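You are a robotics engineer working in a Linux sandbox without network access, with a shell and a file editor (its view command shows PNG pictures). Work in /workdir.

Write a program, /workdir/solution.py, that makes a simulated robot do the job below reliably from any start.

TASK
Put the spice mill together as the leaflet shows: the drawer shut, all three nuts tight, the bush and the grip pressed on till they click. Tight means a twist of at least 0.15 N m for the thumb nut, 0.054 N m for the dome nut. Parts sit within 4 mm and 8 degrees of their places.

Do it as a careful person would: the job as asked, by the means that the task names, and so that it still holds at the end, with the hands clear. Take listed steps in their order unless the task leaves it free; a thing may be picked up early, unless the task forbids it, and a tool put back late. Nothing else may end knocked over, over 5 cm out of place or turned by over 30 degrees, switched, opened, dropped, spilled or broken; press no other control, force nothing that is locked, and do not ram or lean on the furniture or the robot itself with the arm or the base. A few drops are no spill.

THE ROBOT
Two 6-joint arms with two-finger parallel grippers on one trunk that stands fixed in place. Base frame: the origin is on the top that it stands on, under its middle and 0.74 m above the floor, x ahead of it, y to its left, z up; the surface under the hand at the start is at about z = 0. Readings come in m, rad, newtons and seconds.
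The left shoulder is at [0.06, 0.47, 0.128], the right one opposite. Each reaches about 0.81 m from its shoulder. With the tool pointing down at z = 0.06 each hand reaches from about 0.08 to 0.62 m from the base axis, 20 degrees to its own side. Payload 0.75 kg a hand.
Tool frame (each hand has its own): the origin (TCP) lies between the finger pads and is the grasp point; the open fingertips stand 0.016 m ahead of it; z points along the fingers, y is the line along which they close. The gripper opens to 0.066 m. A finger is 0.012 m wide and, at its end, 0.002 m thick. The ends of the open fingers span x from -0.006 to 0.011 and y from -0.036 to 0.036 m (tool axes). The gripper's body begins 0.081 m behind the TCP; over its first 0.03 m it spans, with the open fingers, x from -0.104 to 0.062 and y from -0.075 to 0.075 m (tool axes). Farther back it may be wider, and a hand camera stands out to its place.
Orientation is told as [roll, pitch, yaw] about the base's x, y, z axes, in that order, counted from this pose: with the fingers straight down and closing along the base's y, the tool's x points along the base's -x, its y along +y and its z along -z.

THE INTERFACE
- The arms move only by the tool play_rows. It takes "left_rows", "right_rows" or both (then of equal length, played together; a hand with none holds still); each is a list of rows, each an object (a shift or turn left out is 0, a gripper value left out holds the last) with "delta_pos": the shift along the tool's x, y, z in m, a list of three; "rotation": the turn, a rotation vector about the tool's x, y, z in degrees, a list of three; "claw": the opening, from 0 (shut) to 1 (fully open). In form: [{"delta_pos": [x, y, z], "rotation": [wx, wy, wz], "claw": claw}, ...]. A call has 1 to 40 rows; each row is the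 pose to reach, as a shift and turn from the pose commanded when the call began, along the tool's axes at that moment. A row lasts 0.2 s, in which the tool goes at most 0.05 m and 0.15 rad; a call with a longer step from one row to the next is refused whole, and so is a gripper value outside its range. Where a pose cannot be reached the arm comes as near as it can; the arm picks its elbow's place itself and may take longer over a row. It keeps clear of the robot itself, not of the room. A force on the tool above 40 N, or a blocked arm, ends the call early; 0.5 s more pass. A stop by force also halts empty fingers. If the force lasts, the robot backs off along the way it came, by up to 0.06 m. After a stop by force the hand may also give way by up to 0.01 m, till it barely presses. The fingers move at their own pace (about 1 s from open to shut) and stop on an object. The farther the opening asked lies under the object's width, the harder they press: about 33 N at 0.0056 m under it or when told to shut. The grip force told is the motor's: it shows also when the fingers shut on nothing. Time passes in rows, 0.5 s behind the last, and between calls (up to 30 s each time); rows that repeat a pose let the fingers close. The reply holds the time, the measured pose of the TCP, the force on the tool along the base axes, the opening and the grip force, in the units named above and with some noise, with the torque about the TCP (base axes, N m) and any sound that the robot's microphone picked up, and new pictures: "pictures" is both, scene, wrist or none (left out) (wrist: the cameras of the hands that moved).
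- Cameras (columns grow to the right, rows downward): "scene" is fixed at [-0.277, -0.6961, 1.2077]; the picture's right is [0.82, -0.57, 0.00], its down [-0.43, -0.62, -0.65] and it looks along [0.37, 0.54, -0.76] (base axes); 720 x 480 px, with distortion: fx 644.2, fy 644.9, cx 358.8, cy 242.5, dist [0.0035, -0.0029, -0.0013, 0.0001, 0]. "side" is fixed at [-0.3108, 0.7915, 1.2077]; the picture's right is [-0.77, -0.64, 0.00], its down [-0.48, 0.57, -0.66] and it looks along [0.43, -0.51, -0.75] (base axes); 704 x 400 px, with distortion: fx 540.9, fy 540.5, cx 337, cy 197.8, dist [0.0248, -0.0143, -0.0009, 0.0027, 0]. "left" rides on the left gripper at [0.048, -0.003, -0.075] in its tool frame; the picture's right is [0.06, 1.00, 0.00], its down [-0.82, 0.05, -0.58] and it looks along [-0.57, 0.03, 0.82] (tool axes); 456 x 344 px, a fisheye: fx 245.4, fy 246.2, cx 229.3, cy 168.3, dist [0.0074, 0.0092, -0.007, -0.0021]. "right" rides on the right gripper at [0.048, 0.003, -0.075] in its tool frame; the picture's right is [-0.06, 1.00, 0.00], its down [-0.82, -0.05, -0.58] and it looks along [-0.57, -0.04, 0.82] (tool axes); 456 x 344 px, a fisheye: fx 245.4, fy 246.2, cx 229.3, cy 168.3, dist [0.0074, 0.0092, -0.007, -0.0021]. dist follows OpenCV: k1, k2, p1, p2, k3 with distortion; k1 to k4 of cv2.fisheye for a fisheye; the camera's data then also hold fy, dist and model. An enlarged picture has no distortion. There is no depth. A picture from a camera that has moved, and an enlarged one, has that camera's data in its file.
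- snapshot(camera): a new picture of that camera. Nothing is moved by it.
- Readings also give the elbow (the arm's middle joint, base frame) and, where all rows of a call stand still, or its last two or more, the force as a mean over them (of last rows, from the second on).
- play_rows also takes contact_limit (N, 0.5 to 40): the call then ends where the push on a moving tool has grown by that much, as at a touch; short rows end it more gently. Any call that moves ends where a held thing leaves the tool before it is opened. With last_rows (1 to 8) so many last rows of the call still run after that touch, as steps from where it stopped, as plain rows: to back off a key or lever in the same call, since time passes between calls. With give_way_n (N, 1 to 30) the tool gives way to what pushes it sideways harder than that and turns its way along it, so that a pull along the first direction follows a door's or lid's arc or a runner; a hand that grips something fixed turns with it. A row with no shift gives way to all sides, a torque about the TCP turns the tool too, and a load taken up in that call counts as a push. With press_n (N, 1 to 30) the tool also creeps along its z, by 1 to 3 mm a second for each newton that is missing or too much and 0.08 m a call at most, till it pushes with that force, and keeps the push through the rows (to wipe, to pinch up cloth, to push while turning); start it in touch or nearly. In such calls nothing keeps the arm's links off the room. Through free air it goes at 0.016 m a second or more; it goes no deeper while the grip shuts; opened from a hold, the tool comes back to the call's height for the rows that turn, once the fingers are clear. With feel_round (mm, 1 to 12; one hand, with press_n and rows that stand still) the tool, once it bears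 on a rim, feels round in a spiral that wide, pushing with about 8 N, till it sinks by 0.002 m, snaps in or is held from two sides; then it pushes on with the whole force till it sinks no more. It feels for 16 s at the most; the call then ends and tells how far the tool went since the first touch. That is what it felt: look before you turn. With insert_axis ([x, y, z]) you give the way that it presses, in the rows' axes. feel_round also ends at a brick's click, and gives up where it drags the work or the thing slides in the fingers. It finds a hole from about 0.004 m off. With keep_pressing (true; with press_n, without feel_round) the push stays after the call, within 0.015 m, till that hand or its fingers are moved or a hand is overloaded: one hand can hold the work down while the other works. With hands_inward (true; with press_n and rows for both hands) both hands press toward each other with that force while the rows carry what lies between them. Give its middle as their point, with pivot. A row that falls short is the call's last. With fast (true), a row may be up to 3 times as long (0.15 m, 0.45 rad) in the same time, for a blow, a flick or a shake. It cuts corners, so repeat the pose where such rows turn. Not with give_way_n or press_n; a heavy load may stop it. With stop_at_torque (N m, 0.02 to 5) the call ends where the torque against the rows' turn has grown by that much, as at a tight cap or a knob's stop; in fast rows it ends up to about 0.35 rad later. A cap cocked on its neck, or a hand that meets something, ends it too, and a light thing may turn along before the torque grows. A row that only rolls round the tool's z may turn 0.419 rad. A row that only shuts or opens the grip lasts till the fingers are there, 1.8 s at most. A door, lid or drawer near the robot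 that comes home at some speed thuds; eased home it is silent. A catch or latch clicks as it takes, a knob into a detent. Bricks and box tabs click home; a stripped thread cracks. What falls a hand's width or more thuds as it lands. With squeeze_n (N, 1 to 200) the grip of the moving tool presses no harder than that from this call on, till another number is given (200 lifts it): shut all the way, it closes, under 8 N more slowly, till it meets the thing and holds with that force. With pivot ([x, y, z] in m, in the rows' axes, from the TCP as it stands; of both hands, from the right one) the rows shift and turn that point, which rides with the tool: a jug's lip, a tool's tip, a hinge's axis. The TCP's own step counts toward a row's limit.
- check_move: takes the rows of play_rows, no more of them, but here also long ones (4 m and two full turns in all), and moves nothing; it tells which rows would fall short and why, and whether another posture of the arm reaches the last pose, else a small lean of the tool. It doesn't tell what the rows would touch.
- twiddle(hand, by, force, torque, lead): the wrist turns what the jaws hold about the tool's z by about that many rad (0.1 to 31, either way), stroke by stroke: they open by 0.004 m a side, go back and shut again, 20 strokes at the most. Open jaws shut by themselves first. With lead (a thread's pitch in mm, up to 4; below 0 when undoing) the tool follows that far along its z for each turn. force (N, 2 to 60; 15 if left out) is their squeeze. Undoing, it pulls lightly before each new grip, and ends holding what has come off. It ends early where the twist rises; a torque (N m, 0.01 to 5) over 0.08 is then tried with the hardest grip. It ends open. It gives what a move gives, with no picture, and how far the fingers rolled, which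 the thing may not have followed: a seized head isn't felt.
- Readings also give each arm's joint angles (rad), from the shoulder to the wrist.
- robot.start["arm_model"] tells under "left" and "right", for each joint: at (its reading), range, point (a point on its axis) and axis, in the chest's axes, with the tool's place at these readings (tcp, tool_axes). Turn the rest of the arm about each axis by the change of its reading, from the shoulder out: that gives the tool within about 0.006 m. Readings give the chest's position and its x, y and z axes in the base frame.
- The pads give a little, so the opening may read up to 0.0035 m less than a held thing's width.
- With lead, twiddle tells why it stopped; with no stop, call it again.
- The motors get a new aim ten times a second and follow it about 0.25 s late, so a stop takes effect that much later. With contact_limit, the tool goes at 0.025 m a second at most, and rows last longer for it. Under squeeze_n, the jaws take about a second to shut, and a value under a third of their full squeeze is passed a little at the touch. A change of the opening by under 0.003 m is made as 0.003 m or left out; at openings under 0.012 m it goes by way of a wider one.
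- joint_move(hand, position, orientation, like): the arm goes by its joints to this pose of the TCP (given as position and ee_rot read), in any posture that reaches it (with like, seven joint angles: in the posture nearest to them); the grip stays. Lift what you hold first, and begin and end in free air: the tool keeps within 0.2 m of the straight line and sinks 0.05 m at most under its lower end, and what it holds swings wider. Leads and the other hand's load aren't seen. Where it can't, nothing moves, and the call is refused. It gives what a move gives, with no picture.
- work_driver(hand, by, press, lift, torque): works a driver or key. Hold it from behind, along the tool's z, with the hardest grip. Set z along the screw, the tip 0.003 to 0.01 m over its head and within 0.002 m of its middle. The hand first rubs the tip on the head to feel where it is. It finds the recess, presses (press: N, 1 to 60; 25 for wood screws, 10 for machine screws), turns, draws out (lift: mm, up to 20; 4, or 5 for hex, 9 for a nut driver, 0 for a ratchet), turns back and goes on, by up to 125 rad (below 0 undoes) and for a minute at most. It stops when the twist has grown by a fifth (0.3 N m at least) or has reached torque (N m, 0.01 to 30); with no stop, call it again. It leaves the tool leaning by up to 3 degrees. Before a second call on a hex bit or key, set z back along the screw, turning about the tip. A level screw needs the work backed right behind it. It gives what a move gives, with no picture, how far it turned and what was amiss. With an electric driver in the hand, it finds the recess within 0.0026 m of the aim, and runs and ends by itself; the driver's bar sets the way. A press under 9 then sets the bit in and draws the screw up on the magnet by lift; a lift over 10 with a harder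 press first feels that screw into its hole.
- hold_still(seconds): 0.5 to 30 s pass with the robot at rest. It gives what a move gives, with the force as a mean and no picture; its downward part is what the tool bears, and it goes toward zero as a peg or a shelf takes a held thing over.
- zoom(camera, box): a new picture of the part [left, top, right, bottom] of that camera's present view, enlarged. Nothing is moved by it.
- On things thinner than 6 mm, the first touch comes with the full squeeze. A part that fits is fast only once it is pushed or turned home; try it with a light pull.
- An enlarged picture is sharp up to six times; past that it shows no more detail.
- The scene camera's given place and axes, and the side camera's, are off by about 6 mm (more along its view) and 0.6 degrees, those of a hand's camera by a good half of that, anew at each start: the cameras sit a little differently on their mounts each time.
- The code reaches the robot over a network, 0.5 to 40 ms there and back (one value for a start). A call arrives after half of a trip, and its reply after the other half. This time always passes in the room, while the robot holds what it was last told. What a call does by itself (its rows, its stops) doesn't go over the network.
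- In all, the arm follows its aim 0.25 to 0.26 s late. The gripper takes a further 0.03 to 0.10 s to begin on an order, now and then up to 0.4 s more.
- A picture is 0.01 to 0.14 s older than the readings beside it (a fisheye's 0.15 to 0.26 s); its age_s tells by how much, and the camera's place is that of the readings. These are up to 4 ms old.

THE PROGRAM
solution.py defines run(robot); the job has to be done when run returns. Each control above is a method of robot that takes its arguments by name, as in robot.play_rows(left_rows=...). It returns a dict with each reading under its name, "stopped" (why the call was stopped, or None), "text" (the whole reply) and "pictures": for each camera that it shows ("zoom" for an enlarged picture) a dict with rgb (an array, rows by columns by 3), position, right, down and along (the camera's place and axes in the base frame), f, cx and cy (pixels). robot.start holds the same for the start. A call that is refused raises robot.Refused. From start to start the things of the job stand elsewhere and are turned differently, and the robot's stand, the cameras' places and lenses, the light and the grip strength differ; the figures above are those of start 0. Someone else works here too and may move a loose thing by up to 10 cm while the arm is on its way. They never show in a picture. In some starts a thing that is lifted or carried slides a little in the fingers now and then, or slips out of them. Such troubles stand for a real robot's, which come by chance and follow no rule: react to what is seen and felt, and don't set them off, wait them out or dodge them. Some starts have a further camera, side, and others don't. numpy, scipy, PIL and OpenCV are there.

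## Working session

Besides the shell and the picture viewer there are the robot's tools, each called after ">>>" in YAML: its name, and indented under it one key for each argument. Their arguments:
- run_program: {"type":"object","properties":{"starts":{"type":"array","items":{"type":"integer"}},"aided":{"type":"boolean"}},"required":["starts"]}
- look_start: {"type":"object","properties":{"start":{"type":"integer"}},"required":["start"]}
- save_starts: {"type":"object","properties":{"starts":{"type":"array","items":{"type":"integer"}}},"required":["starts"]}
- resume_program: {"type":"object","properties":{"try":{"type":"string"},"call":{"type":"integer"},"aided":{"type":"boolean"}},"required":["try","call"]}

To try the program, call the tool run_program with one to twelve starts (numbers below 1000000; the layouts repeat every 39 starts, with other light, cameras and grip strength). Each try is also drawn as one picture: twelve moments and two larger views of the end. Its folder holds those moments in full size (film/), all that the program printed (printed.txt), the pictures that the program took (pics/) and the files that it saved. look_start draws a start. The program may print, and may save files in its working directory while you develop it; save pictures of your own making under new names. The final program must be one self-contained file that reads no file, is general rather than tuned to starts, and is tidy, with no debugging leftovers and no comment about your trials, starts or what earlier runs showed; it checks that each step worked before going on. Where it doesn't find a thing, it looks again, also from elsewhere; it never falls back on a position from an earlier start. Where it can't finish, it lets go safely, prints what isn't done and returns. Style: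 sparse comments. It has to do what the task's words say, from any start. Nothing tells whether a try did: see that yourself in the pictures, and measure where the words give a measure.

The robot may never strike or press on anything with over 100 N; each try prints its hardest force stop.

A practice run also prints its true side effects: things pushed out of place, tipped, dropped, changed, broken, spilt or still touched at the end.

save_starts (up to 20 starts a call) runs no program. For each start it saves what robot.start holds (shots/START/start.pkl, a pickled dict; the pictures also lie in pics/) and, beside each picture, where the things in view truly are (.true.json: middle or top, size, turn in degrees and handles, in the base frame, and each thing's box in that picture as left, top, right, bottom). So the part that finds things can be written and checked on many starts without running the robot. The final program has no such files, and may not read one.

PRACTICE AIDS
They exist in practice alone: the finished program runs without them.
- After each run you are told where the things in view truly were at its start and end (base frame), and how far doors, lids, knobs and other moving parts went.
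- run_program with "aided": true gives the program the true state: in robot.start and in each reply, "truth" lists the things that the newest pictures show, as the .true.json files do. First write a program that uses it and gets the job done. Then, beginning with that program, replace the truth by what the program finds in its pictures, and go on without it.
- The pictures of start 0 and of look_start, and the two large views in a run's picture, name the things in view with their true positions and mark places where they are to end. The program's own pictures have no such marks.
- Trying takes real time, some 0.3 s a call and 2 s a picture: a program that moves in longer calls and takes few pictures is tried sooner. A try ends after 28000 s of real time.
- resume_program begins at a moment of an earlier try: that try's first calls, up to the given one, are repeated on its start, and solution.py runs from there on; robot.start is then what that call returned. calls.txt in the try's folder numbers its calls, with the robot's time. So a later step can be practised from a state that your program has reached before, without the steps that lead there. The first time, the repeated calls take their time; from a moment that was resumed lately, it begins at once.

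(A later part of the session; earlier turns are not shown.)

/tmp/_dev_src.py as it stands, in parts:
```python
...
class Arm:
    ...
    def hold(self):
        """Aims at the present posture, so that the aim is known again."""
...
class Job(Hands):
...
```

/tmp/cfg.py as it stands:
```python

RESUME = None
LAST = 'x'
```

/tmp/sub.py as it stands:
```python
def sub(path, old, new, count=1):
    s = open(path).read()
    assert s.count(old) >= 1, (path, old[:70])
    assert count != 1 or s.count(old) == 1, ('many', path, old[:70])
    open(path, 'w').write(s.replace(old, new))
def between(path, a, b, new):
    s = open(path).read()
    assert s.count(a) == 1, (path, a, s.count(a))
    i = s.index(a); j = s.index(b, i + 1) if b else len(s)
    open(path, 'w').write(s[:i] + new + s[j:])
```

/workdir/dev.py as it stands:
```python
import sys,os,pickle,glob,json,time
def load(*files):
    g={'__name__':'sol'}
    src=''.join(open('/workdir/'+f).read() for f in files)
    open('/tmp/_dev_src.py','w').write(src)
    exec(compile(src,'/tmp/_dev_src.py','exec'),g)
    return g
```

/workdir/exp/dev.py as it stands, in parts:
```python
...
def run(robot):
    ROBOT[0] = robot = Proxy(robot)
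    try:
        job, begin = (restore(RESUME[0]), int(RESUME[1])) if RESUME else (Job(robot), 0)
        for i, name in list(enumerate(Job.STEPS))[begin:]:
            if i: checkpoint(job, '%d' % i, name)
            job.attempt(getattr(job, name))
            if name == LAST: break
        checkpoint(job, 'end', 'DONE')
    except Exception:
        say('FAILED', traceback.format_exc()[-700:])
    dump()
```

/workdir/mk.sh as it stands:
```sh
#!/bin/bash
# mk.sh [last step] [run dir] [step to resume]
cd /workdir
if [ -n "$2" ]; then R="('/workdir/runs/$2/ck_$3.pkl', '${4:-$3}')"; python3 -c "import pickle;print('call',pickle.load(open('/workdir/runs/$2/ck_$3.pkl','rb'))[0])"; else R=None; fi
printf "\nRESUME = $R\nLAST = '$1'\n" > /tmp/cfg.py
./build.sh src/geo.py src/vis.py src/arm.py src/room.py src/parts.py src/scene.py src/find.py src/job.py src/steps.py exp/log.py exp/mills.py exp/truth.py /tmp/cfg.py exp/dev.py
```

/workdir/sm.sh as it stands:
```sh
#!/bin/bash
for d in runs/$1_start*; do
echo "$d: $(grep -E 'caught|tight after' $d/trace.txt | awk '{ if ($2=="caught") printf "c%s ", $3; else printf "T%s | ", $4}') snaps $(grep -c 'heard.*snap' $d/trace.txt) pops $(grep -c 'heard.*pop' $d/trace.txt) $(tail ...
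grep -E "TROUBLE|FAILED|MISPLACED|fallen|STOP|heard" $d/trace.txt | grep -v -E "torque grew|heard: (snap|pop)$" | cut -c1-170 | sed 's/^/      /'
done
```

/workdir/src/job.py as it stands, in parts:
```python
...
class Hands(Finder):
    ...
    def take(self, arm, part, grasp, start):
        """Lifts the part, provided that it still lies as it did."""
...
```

```bash
cd /workdir && ./mk.sh thumb_nut 038_start56 9; grep -n -A12 "== 9" runs/038_start56/trace.txt | cut -c1-170
```

```text
call 503
178:503 == 9 thumb_nut t 680.20
179-503   plan thumb nut 0.9s left final 5.64 [161.88 -49.04] [  0. -62.] lean [9, 9]
180-506   sight thumb nut 0.39 0.39 [-0.62  1.99  0.03] 0.00
181-510   settle True 2 [ 0.14 -0.61  2.89] -> [ 0.48  0.6  -1.31 -0.25  0.02  0.32]
182-516   settle True 5 [-0.32  1.1  -6.41] -> [-0.22  0.49 -0.41 -0.25  0.01  0.45]
183-518 STOP play_rows stopped in row 5 (left hand): the held thing left the tool; the commanded pose is now the measured one
184-519 TROUBLE the thumb nut slipped out of the fingers
185-531   blob [190.76 -27.33] thumb nut [195.83 -25.39   6.99]
186-531   look right []
187-531   plan thumb nut 9.8s left relay 2.20 [195.83 -25.39] [-163.25  -81.56] lean [15, 15]
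188-535   sight thumb nut 0.00 0.03 [6.11 5.63 0.  ] 0.01
189-540   blob [118.48  23.65] thumb nut [116.24  23.07   6.97]
190-540   look left []
```

```bash
cd /workdir && python3 - <<'EOF'
exec(open('/tmp/sub.py').read())
sub('exp/dev.py', "        for i, name in list(enumerate(Job.STEPS))[begin:]:", "        if AFTER:\n            for a in job.arms: a.take(robot.start); a.hold()\n            exec(AFTER, globals(), dict(job=job))\n        for i, name in list(enumerate(Job.STEPS))[begin:]:")
sub('mk.sh', '''printf "\\nRESUME = $R\\nLAST = '$1'\\n" > /tmp/cfg.py''', '''printf "\\nRESUME = $R\\nLAST = '$1'\\nAFTER = '''+"'''$AFTER'''"+'''\\n" > /tmp/cfg.py''')
EOF
AFTER="job.lose(job.loose(THUMB_NUT)[0], job.arms[0].T[:3,3]); job.free_hands()" ./mk.sh thumb_nut 038_start56 9; cat /tmp/cfg.py
```

```text
call 503

RESUME = ('/workdir/runs/038_start56/ck_9.pkl', '9')
LAST = 'thumb_nut'
AFTER = '''job.lose(job.loose(THUMB_NUT)[0], job.arms[0].T[:3,3]); job.free_hands()'''
```

>>> resume_program:
  try: "038_start56"
  call: 519
  aided: true

```text
start 56: the program ran to its end; ended at 944 s after 137 calls; force stops 0; side effects: none; picture: runs/039_start56/film.png
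truly, at the start (base frame, m): mill drawer middle [0.149, 0.052, 0.021], turned -161.0 degrees; grinding spindle middle [0.409, -0.025, 0.011], turned -124.0 degrees; grinding ring middle [0.43, 0.105, 0.01], turned -158.0 degrees; brass hopper middle [0.01, 0.269, 0.018], turned -8.0 degrees; mill bridge middle [0.208, 0.454, 0.006], turned -56.0 degrees; spacer middle [0.293, -0.11, 0.006], turned 129.0 degrees; notched collar middle [0.25, -0.298, 0.005], turned 158.0 degrees; mill crank middle [0.082, -0.178, 0.012], turned 150.0 degrees; thumb nut middle [0.446, 0.004, 0.007], turned -69.0 degrees; thumb nut middle [0.318, 0.181, 0.007], turned -15.0 degrees; nylon bush middle [0.25, -0.22, 0.009], turned 172.0 degrees; dome nut middle [0.172, -0.097, 0.01], turned 35.0 degrees; crank grip middle [0.352, -0.141, 0.013], turned 24.0 degrees; spindle block middle [0.395, 0.25, 0.011], turned -90.0 degrees; leaflet middle [0.613, -0.017, 0.133], turned -79.0 degrees
truly, at the end (base frame, m): mill drawer middle [0.263, 0.051, 0.033], turned -90.0 degrees; grinding spindle middle [0.285, 0.05, 0.125], turned -1.0 degrees; grinding ring middle [0.285, 0.049, 0.097], turned 176.0 degrees; brass hopper middle [0.286, 0.049, 0.112], turned -140.0 degrees; mill bridge middle [0.285, 0.049, 0.137], turned 90.0 degrees; spacer middle [0.293, -0.11, 0.006], turned 129.0 degrees; notched collar middle [0.25, -0.298, 0.005], turned 158.0 degrees; mill crank middle [0.082, -0.178, 0.012], turned 150.0 degrees; thumb nut middle [0.285, -0.012, 0.147], turned -177.0 degrees; thumb nut middle [0.285, 0.112, 0.147], turned 133.0 degrees; nylon bush middle [0.25, -0.22, 0.009], turned 172.0 degrees; dome nut middle [0.172, -0.097, 0.01], turned 35.0 degrees; crank grip middle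 [0.352, -0.141, 0.013], turned 24.0 degrees; leaflet middle [0.613, -0.017, 0.133], turned -79.0 degrees; spindle block middle [0.395, 0.25, 0.011], turned -90.0 degrees
```

```bash
cd /workdir && ls runs | tail -3 && grep -v -E "settle|feed|roll" runs/039_start56/trace.txt | cut -c1-170
```

```text
038_start71
038_start92
039_start56
511 == 9 thumb_nut t 704.90
517   blob [190.24 -27.36] thumb nut [198.63 -23.54   6.98]
517   look right []
517   plan thumb nut 3.0s right relay 10.13 [198.63 -23.54] [  80.73 -297.61] lean [45, 45]
520   sight thumb nut 0.00 0.03 [-0.68  1.72 -0.01] 179.99
527   blob [118.24  23.41] thumb nut [118.43  22.18   6.98]
527   look left []
527   plan thumb nut 2.3s right relay 10.55 [118.43  22.18] [  80.73 -297.61] lean [55, 35]
531   sight thumb nut 0.14 0.29 [-1.18  0.93  0.14] 180.00
552   TRUE thumb nut [  72. -294.   13.] -135.00 90 [-0.004, 0.03] 
552        mine [  75.61 -292.62   12.05]
552   plan thumb nut 5.0s right relay 5.81 [  80.56 -297.57] [  75.51 -352.66] lean [45, 45]
556   sight thumb nut 0.10 0.47 [-3.01 -1.97 -0.1 ] 90.02
580   TRUE thumb nut [  76. -352.    7.] 15.00 0 [0.0, 0.014] 
580        mine [  77.19 -352.      6.87]
580   plan thumb nut 1.1s right final 0.95 [  77.22 -351.96] [  0. -62.] lean [0, 0]
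584   sight thumb nut 0.40 0.45 [0.19 0.44 0.07] 0.01
597   hold? 0.30 0.53 [ 0.43  0.02 -0.83 -0.02  0.56 -0.  ]
597   hold 0.53 open 25.80 [-0.05  0.1   1.18  0.02 -0.08 -0.  ]
599   frame 0.62 [ 0.44 -0.05  0.01] [0.   0.01 0.06]
610   SLACK 7.70 25.50 [ -0.21 -61.47 165.15]
610   caught 5.71
630 STOP play_rows stopped in row 18 (right hand): the torque grew by the amount asked; the commanded pose is now the measured one
634 STOP play_rows stopped in row 12 (right hand): the torque grew by the amount asked; the commanded pose is now the measured one
635   tight after 5.27 stopped in row 12 (right hand): the torque grew by the amount asked; the commanded pose is now the measured one
640   TRUE thumb nut [ -0. -62. 147.] -177.00 0 [0.14, 0.154] 
640 == end DONE t 944.20
```

```bash
cd /workdir && AFTER="
s=job.loose(SPINDLE)[0]; s.fitted=True; s.T=shift(z=0.056)
try: job.check_spindle(job.arms[1])
except Trouble as e: say(e); job.free_hands()
" ./mk.sh spindle 038_start62 4; python3 -m py_compile solution.py; cat /tmp/cfg.py
```

```text
call 228

RESUME = ('/workdir/runs/038_start62/ck_4.pkl', '4')
LAST = 'spindle'
AFTER = '''
s=job.loose(SPINDLE)[0]; s.fitted=True; s.T=shift(z=0.056)
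try: job.check_spindle(job.arms[1])
except Trouble as e: say(e); job.free_hands()
'''
```

>>> resume_program:
  try: "038_start62"
  call: 360
  aided: true

```text
start 62: the program ran to its end; ended at 618 s after 96 calls; force stops 0; side effects: none; picture: runs/040_start62/film.png
truly, at the start (base frame, m): mill drawer middle [0.241, 0.412, 0.021], turned 173.0 degrees; grinding spindle middle [0.207, 0.175, 0.01], turned 46.0 degrees; grinding ring middle [0.491, -0.127, 0.01], turned 125.0 degrees; brass hopper middle [0.53, 0.235, 0.018], turned 90.0 degrees; mill bridge middle [0.102, 0.029, 0.006], turned -92.0 degrees; spacer middle [0.199, -0.105, 0.006], turned -176.0 degrees; notched collar middle [0.113, -0.228, 0.005], turned 179.0 degrees; mill crank middle [0.307, -0.301, 0.012], turned 101.0 degrees; thumb nut middle [0.167, -0.041, 0.007], turned -178.0 degrees; thumb nut middle [0.044, -0.255, 0.007], turned -8.0 degrees; nylon bush middle [0.391, -0.336, 0.009], turned -155.0 degrees; dome nut middle [0.285, -0.385, 0.01], turned -156.0 degrees; crank grip middle [0.493, -0.308, 0.013], turned -89.0 degrees; spindle block middle [0.445, 0.1, 0.011], turned -90.0 degrees; leaflet middle [0.652, -0.153, 0.133], turned -89.0 degrees
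truly, at the end (base frame, m): mill drawer middle [0.313, -0.099, 0.033], turned -90.0 degrees; grinding spindle middle [0.335, -0.1, 0.125], turned -147.0 degrees; grinding ring middle [0.491, -0.127, 0.01], turned 125.0 degrees; brass hopper middle [0.53, 0.235, 0.018], turned 90.0 degrees; mill bridge middle [0.102, 0.029, 0.006], turned -92.0 degrees; spacer middle [0.179, 0.059, 0.006], turned -177.0 degrees; notched collar middle [0.113, -0.228, 0.005], turned 179.0 degrees; mill crank middle [0.307, -0.301, 0.012], turned 101.0 degrees; thumb nut middle [0.167, -0.041, 0.007], turned -178.0 degrees; thumb nut middle [0.044, -0.255, 0.007], turned -8.0 degrees; nylon bush middle [0.391, -0.336, 0.009], turned -155.0 degrees; dome nut middle [0.285, -0.385, 0.01], turned -156.0 degrees; crank grip middle [0.493, -0.308, 0.013], turned -89.0 degrees; spindle block middle [0.445, 0.1, 0.011], turned -90.0 degrees; leaflet middle [0.652, -0.153, 0.133], turned -89.0 degrees
```

```bash
cd /workdir && grep -v -E "settle|roll" runs/040_start62/trace.txt | cut -c1-170
```

```text
233   tip 0.05 [  0.   0. 193.] 0 [40.0]
238   tip 0.09 [  0.   0. 193.] 0 [40.0]
243   tip 0.04 [  0.   0. 193.] 0 [40.0]
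248   tip 0.05 [  0.   0. 193.] 0 [40.0]
250   fallen? 4 0.49 1.36 60.00
250 the spindle has fallen over
256 == 4 spindle t 521.70
256   plan spindle 10.1s right final 1.31 [ 15.03 -17.91] [0. 0.] lean [10, 50]
259   sight aloft 0.21 [ 1.77 -0.03 -1.44  1.02 -0.69  0.  ]
273   hold? 0.17 0.16 [-0.02  0.16  1.41 -0.08 -5.96 -0.11]
275   hold?? 0.17 0.19 [ 0.73  0.44  0.14  0.27 34.48  0.17]
275   hold 0.17 open 9.00 [ 0.05  0.2  -0.05 -0.01 -0.12 -0.  ]
277   frame 0.33 [-0.45  0.49 -0.06] [-0.01 -0.02 -0.03]
278   enter [-0.44  0.49 72.94]
283   feed 2 left 4.50 [-2.42 -0.94 -3.5  -0.16  0.25 -0.09] F [-1.   1.9  9.3]
286   feed 2 left 2.98 [-6.48 -1.37 -5.02 -0.33  1.01 -0.71] F [-0.5 -7.3 12.5]
289   hold? 0.25 0.27 [-3.46  0.03  2.09 -0.04 -0.28 -0.05]
289   hold 0.25 open 9.00 [ 0.18  0.15 -0.14  0.07 -0.15 -0.  ]
297   feed 3 left 3.12 [ 0.05 -1.12 -4.88 -0.8  -0.48 -0.05] F [0.9 3.3 4.8]
299   feed 1 left 2.37 [-2.1  -1.72 -5.63 -1.27 -0.08 -0.25] F [0.7 3.5 9.2]
302   hold? 0.17 0.26 [  0.91   0.03   0.11  -0.06 -10.14  -0.07]
302   hold 0.26 open 8.60 [ 12.28  -0.12   2.3   -0.24 -10.14  -0.  ]
313   feed 3 left -0.84 [ 0.28 -0.61 -8.84  0.11  0.04 -0.12] F [-0.7  0.7  0. ]
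315   feed 2 left 4.13 [-1.34 -0.15 -0.87 -0.21  0.5   0.11] F [ 0.5  2.4 10.5]
320   TRUE grinding spindle [ -0.   0. 125.] -147.00 0 [0.057, 0.194] 
320        mine [ -0.01  -0.09 123.56]
324   tip 0.29 [ -2.09  -2.64 192.88] 0 [33.0]
324 == end DONE t 617.90
```

```bash
cd /workdir && grep -A9 "== 15" runs/038_start70/trace.txt | cut -c1-170; AFTER="job.lose(job.loose(DOME_NUT)[0], min(job.arms,key=lambda a:a.T[2,3]).T[:3,3]); job.free_hands()" ./mk.sh dome_nut 038_start70 15
```

```text
763 == 15 dome_nut t 1009.80
763   plan dome nut 1.0s right final 0.00 [ 121.33 -116.3 ] [0. 0.] lean [0, 0]
766   sight dome nut 0.31 0.36 [-0.34 -1.61  0.03] 0.01
768   settle True 0 [ 0.28  0.39 -0.64] -> [ 0.28  0.39 -0.64  0.17 -0.35  0.06]
775   settle True 6 [-0.89  1.1  -2.67] -> [ 0.52 -0.65 -0.27  0.25 -0.44  0.18]
778 STOP play_rows stopped in row 5 (right hand): the held thing left the tool; the commanded pose is now the measured one
778     heard: thud
779 TROUBLE the dome nut slipped out of the fingers
790   blob [114.57  -2.85]
792   blob [-256.87   77.66]
call 763
```

>>> resume_program:
  try: "038_start70"
  call: 779
  aided: true

```text
start 70: the program ran to its end; ended at 1299 s after 124 calls; force stops 0; side effects: none; picture: runs/041_start70/film.png
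truly, at the start (base frame, m): mill drawer middle [0.163, -0.036, 0.021], turned 127.0 degrees; grinding spindle middle [0.473, -0.013, 0.01], turned -114.0 degrees; grinding ring middle [0.105, 0.161, 0.01], turned -20.0 degrees; brass hopper middle [0.297, 0.186, 0.018], turned 10.0 degrees; mill bridge middle [0.308, 0.375, 0.006], turned 112.0 degrees; spacer middle [0.446, -0.166, 0.006], turned 177.0 degrees; notched collar middle [0.328, -0.242, 0.005], turned -59.0 degrees; mill crank middle [0.352, -0.436, 0.012], turned 75.0 degrees; thumb nut middle [0.398, -0.231, 0.007], turned -97.0 degrees; thumb nut middle [0.371, 0.031, 0.007], turned -170.0 degrees; nylon bush middle [0.5, -0.156, 0.009], turned 75.0 degrees; dome nut middle [0.455, -0.218, 0.01], turned -26.0 degrees; crank grip middle [0.113, -0.237, 0.013], turned -46.0 degrees; split peas jar middle [0.715, 0.55, 0.09], turned -85.0 degrees
truly, at the end (base frame, m): mill drawer middle [0.313, -0.099, 0.033], turned -91.0 degrees; grinding spindle middle [0.335, -0.099, 0.125], turned -90.0 degrees; grinding ring middle [0.336, -0.1, 0.097], turned -34.0 degrees; brass hopper middle [0.337, -0.099, 0.112], turned -19.0 degrees; mill bridge middle [0.335, -0.099, 0.137], turned 91.0 degrees; spacer middle [0.336, -0.1, 0.157], turned 146.0 degrees; notched collar middle [0.335, -0.1, 0.167], turned -42.0 degrees; mill crank middle [0.337, -0.139, 0.182], turned -88.0 degrees; thumb nut middle [0.335, -0.162, 0.147], turned 72.0 degrees; thumb nut middle [0.335, -0.038, 0.147], turned 75.0 degrees; nylon bush middle [0.335, -0.099, 0.143], turned 106.0 degrees; dome nut middle [0.335, -0.099, 0.193], turned -7.0 degrees; crank grip middle [0.113, -0.237, 0.013], turned -46.0 degrees; spindle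 block middle [0.445, 0.1, 0.011], turned -90.0 degrees; leaflet middle [0.678, -0.12, 0.133], turned -92.0 degrees
```

```bash
cd /workdir && grep -v -E "settle|roll|feed" runs/041_start70/trace.txt | cut -c1-150; ./mk.sh x
```

```text
771 == 15 dome_nut t 1035.90
777   blob [114.91  -2.81] dome nut [103.6   -4.41  10.55]
777   look right []
777   plan dome nut 1.3s right relay 10.70 [105.57   3.49] [-194.17   92.3 ] lean [17, 20]
780   sight dome nut 0.19 0.32527518 [-2.26 -0.98 -0.  ] 121.00
796   TRUE dome nut [-183.   98.   10.] 134.00 90 [-0.004, 0.025] 
796        mine [-186.65   99.27   11.69]
796   plan dome nut 5.7s left relay 5.04 [-193.39   92.57] [-187.67  129.02] lean [45, 45]
801   sight dome nut 0.16 0.25606123 [ 2.96 -3.98 -0.  ] 90.00
820   TRUE dome nut [-187.  131.   10.] -126.00 0 [0.0, 0.019] 
820        mine [-186.94  129.63    9.96]
820   plan dome nut 1.6s right final 0.00 [-186.88  129.63] [0. 0.] lean [0, 0]
825   sight dome nut 0.38 0.43 [0.56 0.49 0.05] 0.01
834   hold? 0.25 0.31 [ 1.05  0.01 -1.59  0.2  -8.84  0.03]
834   hold 0.31 open 20.90 [-0.49  0.02  2.15 -0.27 -9.1  -0.  ]
836   tip 0.14 [  0.36   0.78 192.99] 71 [71.0]
851   caught 8.02
874 STOP play_rows stopped in row 16 (right hand): the torque grew by the amount asked; the commanded pose is now the measured one
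877 STOP play_rows stopped in row 5 (right hand): the torque grew by the amount asked; the commanded pose is now the measured one
878   tight after 6.75 stopped in row 5 (right hand): the torque grew by the amount asked; the commanded pose is now the measured one
887   TRUE dome nut [ -0.   1. 193.] -7.00 0 [0.184, 0.203] 
887 == end DONE t 1299.00
```

>>> run_program:
  starts: [119,120,122,123,125,128,129,130,136,137,139,144]
  aided: true

```text
start 119: the program ran to its end; ended at 1414 s after 1003 calls; force stops 1, the hardest at 40 N; side effects: none; picture: runs/042_start119/film.png
truly, at the start (base frame, m): mill drawer middle [0.07, 0.189, 0.021], turned 162.0 degrees; grinding spindle middle [0.171, 0.335, 0.01], turned -41.0 degrees; grinding ring middle [0.423, 0.445, 0.01], turned -176.0 degrees; brass hopper middle [0.395, 0.211, 0.018], turned -148.0 degrees; mill bridge middle [0.277, 0.413, 0.006], turned -68.0 degrees; spacer middle [0.284, -0.02, 0.006], turned -45.0 degrees; notched collar middle [0.43, -0.03, 0.005], turned -30.0 degrees; mill crank middle [0.13, 0.006, 0.012], turned 45.0 degrees; thumb nut middle [0.201, 0.231, 0.007], turned 101.0 degrees; thumb nut middle [0.363, 0.053, 0.007], turned 32.0 degrees; nylon bush middle [0.351, -0.052, 0.009], turned -8.0 degrees; dome nut middle [0.159, -0.249, 0.01], turned -153.0 degrees; crank grip middle [0.29, 0.045, 0.013], turned -127.0 degrees; spindle block middle [0.395, 0.35, 0.011], turned -90.0 degrees; leaflet middle [0.594, 0.015, 0.133], turned -84.0 degrees
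truly, at the end (base frame, m): mill drawer middle [0.263, 0.149, 0.033], turned -90.0 degrees; grinding spindle middle [0.285, 0.15, 0.125], turned -90.0 degrees; grinding ring middle [0.285, 0.149, 0.097], turned 22.0 degrees; brass hopper middle [0.284, 0.148, 0.112], turned -100.0 degrees; mill bridge middle [0.285, 0.149, 0.137], turned -90.0 degrees; spacer middle [0.285, 0.15, 0.156], turned -33.0 degrees; notched collar middle [0.285, 0.149, 0.167], turned -49.0 degrees; mill crank middle [0.285, 0.11, 0.181], turned -90.0 degrees; thumb nut middle [0.285, 0.212, 0.147], turned -157.0 degrees; thumb nut middle [0.285, 0.088, 0.147], turned 5.0 degrees; nylon bush middle [0.285, 0.149, 0.143], turned -10.0 degrees; dome nut middle [0.285, 0.149, 0.193], turned -93.0 degrees; crank grip middle [0.285, 0.068, 0.193], turned 19.0 degrees; spindle block middle [0.395, 0.35, 0.011], turned -90.0 degrees

start 120: the program ran to its end; ended at 1553 s after 1071 calls; force stops 0; side effects: none; picture: runs/042_start120/film.png
truly, at the start (base frame, m): mill drawer middle [0.164, 0.177, 0.021], turned -137.0 degrees; grinding spindle middle [0.444, -0.021, 0.01], turned -32.0 degrees; grinding ring middle [0.245, 0.306, 0.01], turned -11.0 degrees; brass hopper middle [0.346, 0.197, 0.018], turned 5.0 degrees; mill bridge middle [0.466, 0.344, 0.006], turned -64.0 degrees; spacer middle [0.426, -0.35, 0.006], turned 101.0 degrees; notched collar middle [0.218, 0.037, 0.005], turned 96.0 degrees; mill crank middle [0.489, 0.095, 0.012], turned -98.0 degrees; thumb nut middle [0.27, -0.418, 0.007], turned -121.0 degrees; thumb nut middle [0.356, -0.216, 0.007], turned 102.0 degrees; nylon bush middle [0.15, 0.03, 0.009], turned 56.0 degrees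; dome nut middle [0.296, -0.234, 0.01], turned -37.0 degrees; crank grip middle [0.47, -0.043, 0.013], turned 118.0 degrees; spindle block middle [0.445, 0.2, 0.011], turned -90.0 degrees; leaflet middle [0.656, 0.076, 0.133], turned -88.0 degrees
truly, at the end (base frame, m): mill drawer middle [0.313, 0.001, 0.033], turned -90.0 degrees; grinding spindle middle [0.334, 0.0, 0.125], turned 180.0 degrees; grinding ring middle [0.335, 0.001, 0.097], turned 32.0 degrees; brass hopper middle [0.336, 0.001, 0.112], turned 135.0 degrees; mill bridge middle [0.334, 0.0, 0.137], turned -90.0 degrees; spacer middle [0.334, 0.0, 0.156], turned 34.0 degrees; notched collar middle [0.334, 0.0, 0.167], turned -3.0 degrees; mill crank middle [0.334, -0.039, 0.181], turned -90.0 degrees; thumb nut middle [0.335, -0.062, 0.147], turned 65.0 degrees; thumb nut middle [0.335, 0.062, 0.147], turned -167.0 degrees; nylon bush middle [0.334, 0.0, 0.143], turned 40.0 degrees; dome nut middle [0.334, 0.0, 0.193], turned -44.0 degrees; crank grip middle [0.334, -0.081, 0.193], turned -142.0 degrees; spindle block middle [0.445, 0.2, 0.011], turned -90.0 degrees

start 122: the program ran to its end; ended at 1672 s after 1209 calls; force stops 0; side effects: none; picture: runs/042_start122/film.png
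truly, at the start (base frame, m): mill drawer middle [0.204, 0.21, 0.021], turned 27.0 degrees; grinding spindle middle [0.307, 0.281, 0.01], turned 14.0 degrees; grinding ring middle [0.137, 0.323, 0.01], turned 172.0 degrees; brass hopper middle [0.022, 0.121, 0.018], turned 101.0 degrees; mill bridge middle [0.273, 0.414, 0.006], turned 3.0 degrees; spacer middle [0.234, -0.075, 0.006], turned -71.0 degrees; notched collar middle [0.317, -0.124, 0.005], turned -177.0 degrees; mill crank middle [0.407, -0.04, 0.012], turned 6.0 degrees; thumb nut middle [0.183, -0.21, 0.007], turned 17.0 degrees; thumb nut middle [0.251, -0.161, 0.007], turned 81.0 degrees; nylon bush middle [0.432, -0.109, 0.009], turned -98.0 degrees; dome nut middle [0.323, -0.397, 0.01], turned 146.0 degrees; crank grip middle [0.348, -0.178, 0.013], turned -169.0 degrees; spindle block middle [0.395, 0.25, 0.011], turned -90.0 degrees; leaflet middle [0.616, -0.028, 0.133], turned -82.0 degrees
truly, at the end (base frame, m): mill drawer middle [0.263, 0.051, 0.033], turned -90.0 degrees; grinding spindle middle [0.285, 0.05, 0.125], turned -88.0 degrees; grinding ring middle [0.285, 0.051, 0.097], turned 35.0 degrees; brass hopper middle [0.283, 0.051, 0.112], turned -95.0 degrees; mill bridge middle [0.285, 0.049, 0.137], turned -90.0 degrees; spacer middle [0.285, 0.049, 0.157], turned -142.0 degrees; notched collar middle [0.285, 0.049, 0.167], turned 61.0 degrees; mill crank middle [0.286, 0.01, 0.181], turned -90.0 degrees; thumb nut middle [0.285, -0.012, 0.147], turned -153.0 degrees; thumb nut middle [0.285, 0.112, 0.147], turned 160.0 degrees; nylon bush middle [0.285, 0.049, 0.143], turned -72.0 degrees; dome nut middle [0.286, 0.049, 0.193], turned 166.0 degrees; crank grip middle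 [0.286, -0.032, 0.193], turned -158.0 degrees; spindle block middle [0.395, 0.25, 0.011], turned -90.0 degrees

start 123: the program ran to its end; ended at 4236 s after 3103 calls; force stops 0; side effects: none; picture: runs/042_start123/film.png
truly, at the start (base frame, m): mill drawer middle [0.172, 0.019, 0.021], turned 135.0 degrees; grinding spindle middle [0.303, 0.516, 0.016], turned -54.0 degrees; grinding ring middle [0.426, 0.396, 0.01], turned -21.0 degrees; brass hopper middle [0.121, 0.226, 0.018], turned -175.0 degrees; mill bridge middle [0.263, 0.486, 0.006], turned -55.0 degrees; spacer middle [0.107, -0.089, 0.006], turned 23.0 degrees; notched collar middle [0.471, -0.01, 0.005], turned -162.0 degrees; mill crank middle [0.206, -0.277, 0.012], turned 177.0 degrees; thumb nut middle [0.456, -0.107, 0.007], turned 0.0 degrees; thumb nut middle [0.182, -0.101, 0.007], turned 30.0 degrees; nylon bush middle [0.158, -0.193, 0.009], turned 3.0 degrees; dome nut middle [0.259, -0.127, 0.01], turned -26.0 degrees; crank grip middle [0.265, -0.178, 0.013], turned -164.0 degrees; spindle block middle [0.445, 0.2, 0.011], turned -90.0 degrees; leaflet middle [0.667, 0.103, 0.133], turned -102.0 degrees
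truly, at the end (base frame, m): mill drawer middle [0.313, -0.001, 0.033], turned -90.0 degrees; grinding spindle middle [0.336, 0.0, 0.125], turned 118.0 degrees; grinding ring middle [0.334, 0.001, 0.097], turned 9.0 degrees; brass hopper middle [0.334, 0.002, 0.112], turned 19.0 degrees; mill bridge middle [0.336, 0.0, 0.137], turned 90.0 degrees; spacer middle [0.336, 0.0, 0.157], turned 47.0 degrees; notched collar middle [0.336, -0.001, 0.167], turned 167.0 degrees; mill crank middle [0.372, 0.018, 0.18], turned 28.0 degrees; thumb nut middle [0.335, 0.062, 0.147], turned -127.0 degrees; thumb nut middle [0.335, -0.062, 0.147], turned -152.0 degrees; nylon bush middle [0.336, 0.0, 0.143], turned -98.0 degrees; dome nut middle [0.259, -0.127, 0.01], turned -26.0 degrees; crank grip middle [0.265, -0.178, 0.013], turned -164.0 degrees; split peas jar middle [0.715, 0.65, 0.09], turned -85.0 degrees

start 125: the program ran to its end; ended at 1330 s after 935 calls; force stops 0; side effects: none; picture: runs/042_start125/film.png
truly, at the start (base frame, m): mill drawer middle [0.291, 0.334, 0.021], turned 147.0 degrees; grinding spindle middle [0.444, 0.03, 0.01], turned 40.0 degrees; grinding ring middle [0.206, -0.013, 0.01], turned 139.0 degrees; brass hopper middle [0.189, 0.198, 0.018], turned 159.0 degrees; mill bridge middle [0.201, 0.569, 0.006], turned -50.0 degrees; spacer middle [0.338, 0.237, 0.006], turned -3.0 degrees; notched collar middle [0.31, -0.126, 0.005], turned 78.0 degrees; mill crank middle [0.219, -0.219, 0.012], turned -82.0 degrees; thumb nut middle [0.454, 0.132, 0.007], turned 30.0 degrees; thumb nut middle [0.391, -0.08, 0.007], turned -123.0 degrees; nylon bush middle [0.457, 0.201, 0.009], turned 97.0 degrees; dome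 nut middle [0.51, -0.056, 0.01], turned 3.0 degrees; crank grip middle [0.385, -0.169, 0.013], turned -107.0 degrees; spindle block middle [0.445, 0.3, 0.011], turned -90.0 degrees; leaflet middle [0.679, 0.143, 0.133], turned -95.0 degrees
truly, at the end (base frame, m): mill drawer middle [0.313, 0.099, 0.033], turned -90.0 degrees; grinding spindle middle [0.335, 0.1, 0.125], turned 180.0 degrees; grinding ring middle [0.335, 0.099, 0.097], turned 31.0 degrees; brass hopper middle [0.335, 0.098, 0.112], turned 4.0 degrees; mill bridge middle [0.335, 0.1, 0.137], turned -90.0 degrees; spacer middle [0.336, 0.1, 0.157], turned -25.0 degrees; notched collar middle [0.336, 0.099, 0.167], turned 61.0 degrees; mill crank middle [0.335, 0.06, 0.181], turned -90.0 degrees; thumb nut middle [0.335, 0.162, 0.147], turned 110.0 degrees; thumb nut middle [0.335, 0.038, 0.147], turned -61.0 degrees; nylon bush middle [0.335, 0.1, 0.143], turned 65.0 degrees; dome nut middle [0.335, 0.099, 0.193], turned -49.0 degrees; crank grip middle [0.335, 0.018, 0.193], turned -84.0 degrees; spindle block middle [0.445, 0.3, 0.011], turned -90.0 degrees

start 128: the program ran to its end; ended at 1485 s after 1043 calls; force stops 0; side effects: none; picture: runs/042_start128/film.png
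truly, at the start (base frame, m): mill drawer middle [0.104, 0.245, 0.021], turned -12.0 degrees; grinding spindle middle [0.483, 0.051, 0.01], turned -5.0 degrees; grinding ring middle [0.576, 0.248, 0.01], turned -54.0 degrees; brass hopper middle [0.24, 0.154, 0.018], turned 38.0 degrees; mill bridge middle [0.394, 0.411, 0.006], turned 1.0 degrees; spacer middle [0.463, -0.168, 0.006], turned -143.0 degrees; notched collar middle [0.468, -0.073, 0.005], turned -153.0 degrees; mill crank middle [0.188, -0.363, 0.012], turned -34.0 degrees; thumb nut middle [0.19, -0.111, 0.007], turned 16.0 degrees; thumb nut middle [0.381, -0.127, 0.007], turned -59.0 degrees; nylon bush middle [0.207, -0.055, 0.009], turned 132.0 degrees; dome nut middle [0.283, -0.219, 0.01], turned -7.0 degrees; crank grip middle [0.384, -0.251, 0.013], turned 137.0 degrees; spindle block middle [0.445, 0.2, 0.011], turned -90.0 degrees; leaflet middle [0.636, -0.062, 0.133], turned -91.0 degrees
truly, at the end (base frame, m): mill drawer middle [0.313, -0.001, 0.033], turned -90.0 degrees; grinding spindle middle [0.335, 0.0, 0.125], turned -90.0 degrees; grinding ring middle [0.334, 0.001, 0.097], turned -98.0 degrees; brass hopper middle [0.334, 0.001, 0.112], turned 42.0 degrees; mill bridge middle [0.336, 0.0, 0.137], turned -90.0 degrees; spacer middle [0.335, 0.0, 0.157], turned -119.0 degrees; notched collar middle [0.336, 0.0, 0.167], turned -132.0 degrees; mill crank middle [0.336, -0.039, 0.182], turned -89.0 degrees; thumb nut middle [0.335, -0.062, 0.147], turned -160.0 degrees; thumb nut middle [0.335, 0.062, 0.147], turned -97.0 degrees; nylon bush middle [0.336, 0.0, 0.143], turned 155.0 degrees; dome nut middle [0.336, 0.0, 0.193], turned 125.0 degrees; crank grip middle [0.337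, -0.08, 0.194], turned -148.0 degrees; spindle block middle [0.445, 0.2, 0.011], turned -90.0 degrees

start 129: the program ran to its end; ended at 1217 s after 878 calls; force stops 0; side effects: none; picture: runs/042_start129/film.png
truly, at the start (base frame, m): mill drawer middle [0.165, -0.127, 0.021], turned -145.0 degrees; grinding spindle middle [0.371, 0.305, 0.01], turned -174.0 degrees; grinding ring middle [0.213, 0.097, 0.01], turned -172.0 degrees; brass hopper middle [0.462, 0.113, 0.018], turned -79.0 degrees; mill bridge middle [0.085, 0.122, 0.006], turned 127.0 degrees; spacer middle [0.14, -0.275, 0.006], turned -59.0 degrees; notched collar middle [0.29, -0.362, 0.005], turned 145.0 degrees; mill crank middle [0.478, -0.15, 0.012], turned 84.0 degrees; thumb nut middle [0.274, -0.538, 0.007], turned 118.0 degrees; thumb nut middle [0.426, -0.192, 0.007], turned -23.0 degrees; nylon bush middle [0.354, -0.479, 0.009], turned -103.0 degrees; dome nut middle [0.465, -0.4, 0.01], turned 8.0 degrees; crank grip middle [0.22, -0.42, 0.013], turned 55.0 degrees; split peas jar middle [0.715, 0.45, 0.09], turned -85.0 degrees
truly, at the end (base frame, m): mill drawer middle [0.313, -0.2, 0.033], turned -90.0 degrees; grinding spindle middle [0.335, -0.2, 0.125], turned -90.0 degrees; grinding ring middle [0.335, -0.2, 0.097], turned -178.0 degrees; brass hopper middle [0.336, -0.2, 0.112], turned -91.0 degrees; mill bridge middle [0.335, -0.199, 0.137], turned 90.0 degrees; spacer middle [0.336, -0.2, 0.156], turned -92.0 degrees; notched collar middle [0.335, -0.2, 0.167], turned 170.0 degrees; mill crank middle [0.336, -0.239, 0.181], turned -90.0 degrees; thumb nut middle [0.335, -0.262, 0.147], turned -80.0 degrees; thumb nut middle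 [0.335, -0.138, 0.147], turned 10.0 degrees; nylon bush middle [0.335, -0.2, 0.143], turned -61.0 degrees; dome nut middle [0.335, -0.2, 0.193], turned 46.0 degrees; crank grip middle [0.336, -0.28, 0.194], turned -30.0 degrees

start 130: the program ran to its end; ended at 1362 s after 957 calls; force stops 0; side effects: none; picture: runs/042_start130/film.png
truly, at the start (base frame, m): mill drawer middle [0.169, 0.111, 0.021], turned 13.0 degrees; grinding spindle middle [0.243, 0.298, 0.01], turned -41.0 degrees; grinding ring middle [0.41, 0.445, 0.01], turned 21.0 degrees; brass hopper middle [0.43, 0.329, 0.018], turned -162.0 degrees; mill bridge middle [0.184, 0.365, 0.006], turned 173.0 degrees; spacer middle [0.505, -0.052, 0.006], turned -37.0 degrees; notched collar middle [0.341, -0.225, 0.005], turned -16.0 degrees; mill crank middle [0.271, -0.312, 0.012], turned -16.0 degrees; thumb nut middle [0.284, -0.16, 0.007], turned 63.0 degrees; thumb nut middle [0.347, -0.38, 0.007], turned 174.0 degrees; nylon bush middle [0.457, 0.022, 0.009], turned -5.0 degrees; dome nut middle [0.425, -0.255, 0.01], turned 102.0 degrees; crank grip middle [0.424, -0.401, 0.013], turned -94.0 degrees; spindle block middle [0.445, 0.2, 0.011], turned -90.0 degrees; split peas jar middle [0.715, 0.65, 0.09], turned -85.0 degrees
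truly, at the end (base frame, m): mill drawer middle [0.313, 0.001, 0.033], turned -90.0 degrees; grinding spindle middle [0.335, -0.001, 0.125], turned -179.0 degrees; grinding ring middle [0.335, 0.0, 0.097], turned -148.0 degrees; brass hopper middle [0.334, 0.0, 0.112], turned -16.0 degrees; mill bridge middle [0.335, -0.001, 0.137], turned -90.0 degrees; spacer middle [0.335, -0.001, 0.157], turned -21.0 degrees; notched collar middle [0.335, -0.002, 0.167], turned -118.0 degrees; mill crank middle [0.335, -0.041, 0.181], turned -91.0 degrees; thumb nut middle [0.335, 0.062, 0.147], turned 158.0 degrees; thumb nut middle [0.335, -0.062, 0.147], turned -10.0 degrees; nylon bush middle [0.335, -0.001, 0.143], turned 1.0 degrees; dome nut middle [0.335, -0.002, 0.193], turned 37.0 degrees; crank grip middle [0.334, -0.082, 0.193], turned -166.0 degrees; spindle block middle [0.445, 0.2, 0.011], turned -90.0 degrees

start 136: the program ran to its end; ended at 1218 s after 844 calls; force stops 0; side effects: none; picture: runs/042_start136/film.png
truly, at the start (base frame, m): mill drawer middle [0.117, 0.174, 0.021], turned 114.0 degrees; grinding spindle middle [0.244, 0.067, 0.01], turned 103.0 degrees; grinding ring middle [0.238, 0.244, 0.01], turned -83.0 degrees; brass hopper middle [0.371, 0.375, 0.018], turned -164.0 degrees; mill bridge middle [0.172, 0.377, 0.006], turned -92.0 degrees; spacer middle [0.111, 0.055, 0.006], turned -106.0 degrees; notched collar middle [0.139, -0.088, 0.005], turned -92.0 degrees; mill crank middle [0.449, 0.003, 0.012], turned 141.0 degrees; thumb nut middle [0.369, 0.07, 0.007], turned -151.0 degrees; thumb nut middle [0.323, -0.39, 0.007], turned -104.0 degrees; nylon bush middle [0.035, -0.229, 0.009], turned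 62.0 degrees; dome nut middle [0.394, -0.318, 0.01], turned 162.0 degrees; crank grip middle [0.391, -0.174, 0.013], turned 95.0 degrees; spindle block middle [0.395, 0.15, 0.011], turned -90.0 degrees; leaflet middle [0.627, 0.006, 0.133], turned -93.0 degrees
truly, at the end (base frame, m): mill drawer middle [0.263, -0.05, 0.033], turned -90.0 degrees; grinding spindle middle [0.285, -0.051, 0.125], turned -89.0 degrees; grinding ring middle [0.285, -0.05, 0.097], turned 178.0 degrees; brass hopper middle [0.285, -0.051, 0.112], turned -33.0 degrees; mill bridge middle [0.285, -0.051, 0.137], turned 90.0 degrees; spacer middle [0.285, -0.052, 0.157], turned -125.0 degrees; notched collar middle [0.285, -0.052, 0.167], turned -119.0 degrees; mill crank middle [0.286, -0.091, 0.181], turned -90.0 degrees; thumb nut middle [0.285, 0.012, 0.147], turned -103.0 degrees; thumb nut middle [0.285, -0.112, 0.147], turned 80.0 degrees; nylon bush middle [0.285, -0.051, 0.143], turned 28.0 degrees; dome nut middle [0.285, -0.052, 0.193], turned -175.0 degrees; crank grip middle [0.286, -0.133, 0.193], turned 124.0 degrees; spindle block middle [0.395, 0.15, 0.011], turned -90.0 degrees

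start 137: the program ran to its end; ended at 1361 s after 930 calls; force stops 0; side effects: none; picture: runs/042_start137/film.png
truly, at the start (base frame, m): mill drawer middle [0.305, 0.356, 0.021], turned 104.0 degrees; grinding spindle middle [0.288, 0.259, 0.01], turned 88.0 degrees; grinding ring middle [0.163, 0.271, 0.01], turned 172.0 degrees; brass hopper middle [0.26, 0.517, 0.018], turned 146.0 degrees; mill bridge middle [0.433, 0.57, 0.006], turned -108.0 degrees; spacer middle [0.157, 0.062, 0.006], turned 37.0 degrees; notched collar middle [0.189, 0.154, 0.005], turned 56.0 degrees; mill crank middle [0.269, -0.252, 0.012], turned -177.0 degrees; thumb nut middle [0.447, 0.088, 0.007], turned 4.0 degrees; thumb nut middle [0.207, -0.01, 0.007], turned 15.0 degrees; nylon bush middle [0.369, 0.042, 0.009], turned -172.0 degrees; dome nut middle [0.102, -0.15, 0.01], turned 107.0 degrees; crank grip middle [0.372, -0.167, 0.013], turned -13.0 degrees; spindle block middle [0.445, 0.35, 0.011], turned -90.0 degrees
truly, at the end (base frame, m): mill drawer middle [0.313, 0.15, 0.033], turned -90.0 degrees; grinding spindle middle [0.334, 0.149, 0.125], turned -91.0 degrees; grinding ring middle [0.335, 0.149, 0.097], turned 79.0 degrees; brass hopper middle [0.334, 0.148, 0.112], turned -105.0 degrees; mill bridge middle [0.334, 0.149, 0.137], turned 90.0 degrees; spacer middle [0.335, 0.149, 0.157], turned 63.0 degrees; notched collar middle [0.334, 0.149, 0.167], turned 69.0 degrees; mill crank middle [0.334, 0.109, 0.181], turned -90.0 degrees; thumb nut middle [0.335, 0.212, 0.147], turned -106.0 degrees; thumb nut middle [0.335, 0.088, 0.147], turned 94.0 degrees; nylon bush middle [0.334, 0.149, 0.143], turned 97.0 degrees; dome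 nut middle [0.334, 0.148, 0.193], turned 163.0 degrees; crank grip middle [0.333, 0.067, 0.193], turned -126.0 degrees; spindle block middle [0.445, 0.35, 0.011], turned -90.0 degrees

start 139: the program ran to its end; ended at 1323 s after 919 calls; force stops 0; side effects: none; picture: runs/042_start139/film.png
truly, at the start (base frame, m): mill drawer middle [0.121, 0.093, 0.021], turned -23.0 degrees; grinding spindle middle [0.54, 0.266, 0.01], turned 159.0 degrees; grinding ring middle [0.192, -0.194, 0.01], turned -69.0 degrees; brass hopper middle [0.423, 0.309, 0.018], turned -128.0 degrees; mill bridge middle [0.16, 0.272, 0.006], turned 88.0 degrees; spacer middle [0.431, -0.465, 0.006], turned 1.0 degrees; notched collar middle [0.181, -0.356, 0.005], turned 25.0 degrees; mill crank middle [0.388, -0.309, 0.012], turned 124.0 degrees; thumb nut middle [0.431, -0.206, 0.007], turned -126.0 degrees; thumb nut middle [0.446, -0.132, 0.007], turned -154.0 degrees; nylon bush middle [0.365, 0.083, 0.009], turned -70.0 degrees; dome nut middle [0.228, -0.5, 0.01], turned 112.0 degrees; crank grip middle [0.289, -0.263, 0.013], turned -161.0 degrees; spindle block middle [0.445, 0.1, 0.011], turned -90.0 degrees; leaflet middle [0.657, -0.192, 0.133], turned -104.0 degrees
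truly, at the end (base frame, m): mill drawer middle [0.313, -0.099, 0.033], turned -90.0 degrees; grinding spindle middle [0.335, -0.099, 0.125], turned -90.0 degrees; grinding ring middle [0.336, -0.1, 0.097], turned 24.0 degrees; brass hopper middle [0.337, -0.098, 0.112], turned 152.0 degrees; mill bridge middle [0.335, -0.099, 0.137], turned 90.0 degrees; spacer middle [0.336, -0.099, 0.157], turned 60.0 degrees; notched collar middle [0.335, -0.099, 0.167], turned 69.0 degrees; mill crank middle [0.336, -0.138, 0.182], turned -90.0 degrees; thumb nut middle [0.335, -0.162, 0.147], turned 49.0 degrees; thumb nut middle [0.335, -0.038, 0.147], turned -75.0 degrees; nylon bush middle [0.335, -0.099, 0.143], turned -70.0 degrees; dome nut middle [0.336, -0.099, 0.193], turned 67.0 degrees; crank grip middle [0.335, -0.18, 0.194], turned 124.0 degrees

start 144: the program ran to its end; ended at 300 s after 211 calls; force stops 0; side effects: mill drawer is still touched; picture: runs/042_start144/film.png
truly, at the start (base frame, m): mill drawer middle [0.097, -0.169, 0.021], turned -170.0 degrees; grinding spindle middle [0.555, 0.085, 0.01], turned -112.0 degrees; grinding ring middle [0.162, 0.012, 0.01], turned -107.0 degrees; brass hopper middle [0.439, 0.194, 0.018], turned -17.0 degrees; mill bridge middle [0.302, 0.051, 0.006], turned 41.0 degrees; spacer middle [0.275, -0.314, 0.006], turned -8.0 degrees; notched collar middle [0.417, -0.38, 0.005], turned 84.0 degrees; mill crank middle [0.283, -0.499, 0.012], turned 127.0 degrees; thumb nut middle [0.227, -0.184, 0.007], turned 179.0 degrees; thumb nut middle [0.408, -0.084, 0.007], turned -156.0 degrees; nylon bush middle [0.356, -0.332, 0.009], turned 102.0 degrees; dome nut middle [0.07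, -0.284, 0.01], turned -144.0 degrees; crank grip middle [0.238, -0.385, 0.013], turned -23.0 degrees
truly, at the end (base frame, m): mill drawer middle [0.097, -0.171, 0.022], turned -170.0 degrees; grinding spindle middle [0.555, 0.085, 0.01], turned -112.0 degrees; grinding ring middle [0.162, 0.012, 0.01], turned -107.0 degrees; brass hopper middle [0.439, 0.194, 0.018], turned -17.0 degrees; mill bridge middle [0.302, 0.051, 0.006], turned 41.0 degrees; spacer middle [0.275, -0.314, 0.006], turned -8.0 degrees; notched collar middle [0.417, -0.38, 0.005], turned 84.0 degrees; mill crank middle [0.283, -0.499, 0.012], turned 127.0 degrees; thumb nut middle [0.092, 0.088, 0.007], turned -42.0 degrees; thumb nut middle [0.408, -0.084, 0.007], turned -156.0 degrees; nylon bush middle [0.356, -0.332, 0.009], turned 102.0 degrees; dome nut middle [0.07, -0.284, 0.01], turned -144.0 degrees; crank grip middle [0.238, -0.385, 0.013], turned -23.0 degrees; spindle block middle [0.445, 0.0, 0.011], turned -90.0 degrees
```

```bash
cd /workdir && ./sm.sh 042 | cut -c1-150 | awk '!/start123/ {print}' | head -90
```

```text
runs/042_start119: c2.63 T5.25 | c3.54 T5.17 | c3.99 T5.42 |  snaps 3 pops 1 1003 == end DONE t 1413.70
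      964 STOP play_rows stopped in row 2 (left hand): the force on the tool passed its limit at 40 N (the readings are from after the stop); the comm
      969 TROUBLE the grip does not click
runs/042_start120: c4.62 T5.18 | c2.21 T5.25 | c7.88 T6.16 |  snaps 2 pops 1 1071 == end DONE t 1553.20
      158 TROUBLE the fingers missed the collar
      438 STOP play_rows stopped in row 5 (left hand): the held thing left the tool; the commanded pose is now the measured one
      439 TROUBLE the bridge slipped out of the fingers
      761 TROUBLE the spacer does not go in
      1049     heard: snap, snap
runs/042_start122: c2.59 T5.21 | c5.44 T5.25 | c5.02 T5.53 |  snaps 3 pops 1 1209 == end DONE t 1672.30
      248 STOP play_rows stopped in row 5 (right hand): the held thing left the tool; the commanded pose is now the measured one
      249 TROUBLE the drawer slipped out of the fingers
      572 TROUBLE the fingers missed the thumb nut
      943 STOP play_rows stopped in row 5 (left hand): the held thing left the tool; the commanded pose is now the measured one
      944 TROUBLE the crank slipped out of the fingers
      659 MISPLACED dome nut 1
      659 MISPLACED spindle block 0.38
      746 STOP play_rows stopped in row 4 (left hand): the held thing left the tool; the commanded pose is now the measured one
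      747 TROUBLE the spindle slipped out of the fingers
      1293 TROUBLE the fingers missed the bridge
      1677 STOP play_rows stopped in row 6 (left hand): the held thing left the tool; the commanded pose is now the measured one
      1677     heard: thud
      1678 TROUBLE the thumb nut slipped out of the fingers
      1981 STOP play_rows stopped in row 5 (left hand): the held thing left the tool; the commanded pose is now the measured one
      1982 TROUBLE the thumb nut slipped out of the fingers
      3103 FAILED Traceback (most recent call last):
runs/042_start125: c3.98 T5.27 | c5.06 T5.25 | c3.91 T5.46 |  snaps 2 pops 0 935 == end DONE t 1330.40
runs/042_start128: c4.82 T5.27 | c5.60 T5.26 | c7.49 T4.86 | T5.03 | T5.13 |  snaps 2 pops 0 1043 == end DONE t 1485.10
      782 TROUBLE the fingers missed the crank
      799 TROUBLE the fingers missed the crank
      920 STOP play_rows stopped in row 14 (right hand): the held thing left the tool; the commanded pose is now the measured one
      939 STOP play_rows stopped in row 22 (right hand): the held thing left the tool; the commanded pose is now the measured one
runs/042_start129: c1.67 T5.18 | c1.38 T5.19 | c6.63 T5.94 |  snaps 3 pops 1 878 == end DONE t 1216.60
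      861     heard: pop, snap
runs/042_start130: c6.25 T5.24 | c5.71 T5.40 | c7.59 T6.08 |  snaps 3 pops 1 957 == end DONE t 1361.90
runs/042_start136: c5.75 T5.17 | c5.35 T5.22 | c6.33 T5.34 |  snaps 3 pops 1 844 == end DONE t 1217.90
      171 MISPLACED grip 0.01
      825     heard: snap, pop
runs/042_start137: c3.84 T5.23 | c2.12 T5.23 | c6.65 T5.62 |  snaps 2 pops 0 930 == end DONE t 1360.50
      186 MISPLACED grip 0.01
      199 TROUBLE the fingers missed the collar
runs/042_start139: c4.06 T5.23 | c3.50 T5.25 | c5.66 T5.93 |  snaps 2 pops 0 919 == end DONE t 1323.20
      333 STOP play_rows stopped in row 7 (left hand): the held thing left the tool; the commanded pose is now the measured one
      333     heard: thud
      334 TROUBLE the hopper slipped out of the fingers
      683 STOP play_rows stopped in row 11 (right hand): the held thing left the tool; the commanded pose is now the measured one
      683     heard: thud
      684 TROUBLE the collar slipped out of the fingers
runs/042_start144:  snaps 0 pops 0 
      204 TROUBLE a pose is out of reach
      211 FAILED Traceback (most recent call last):
```

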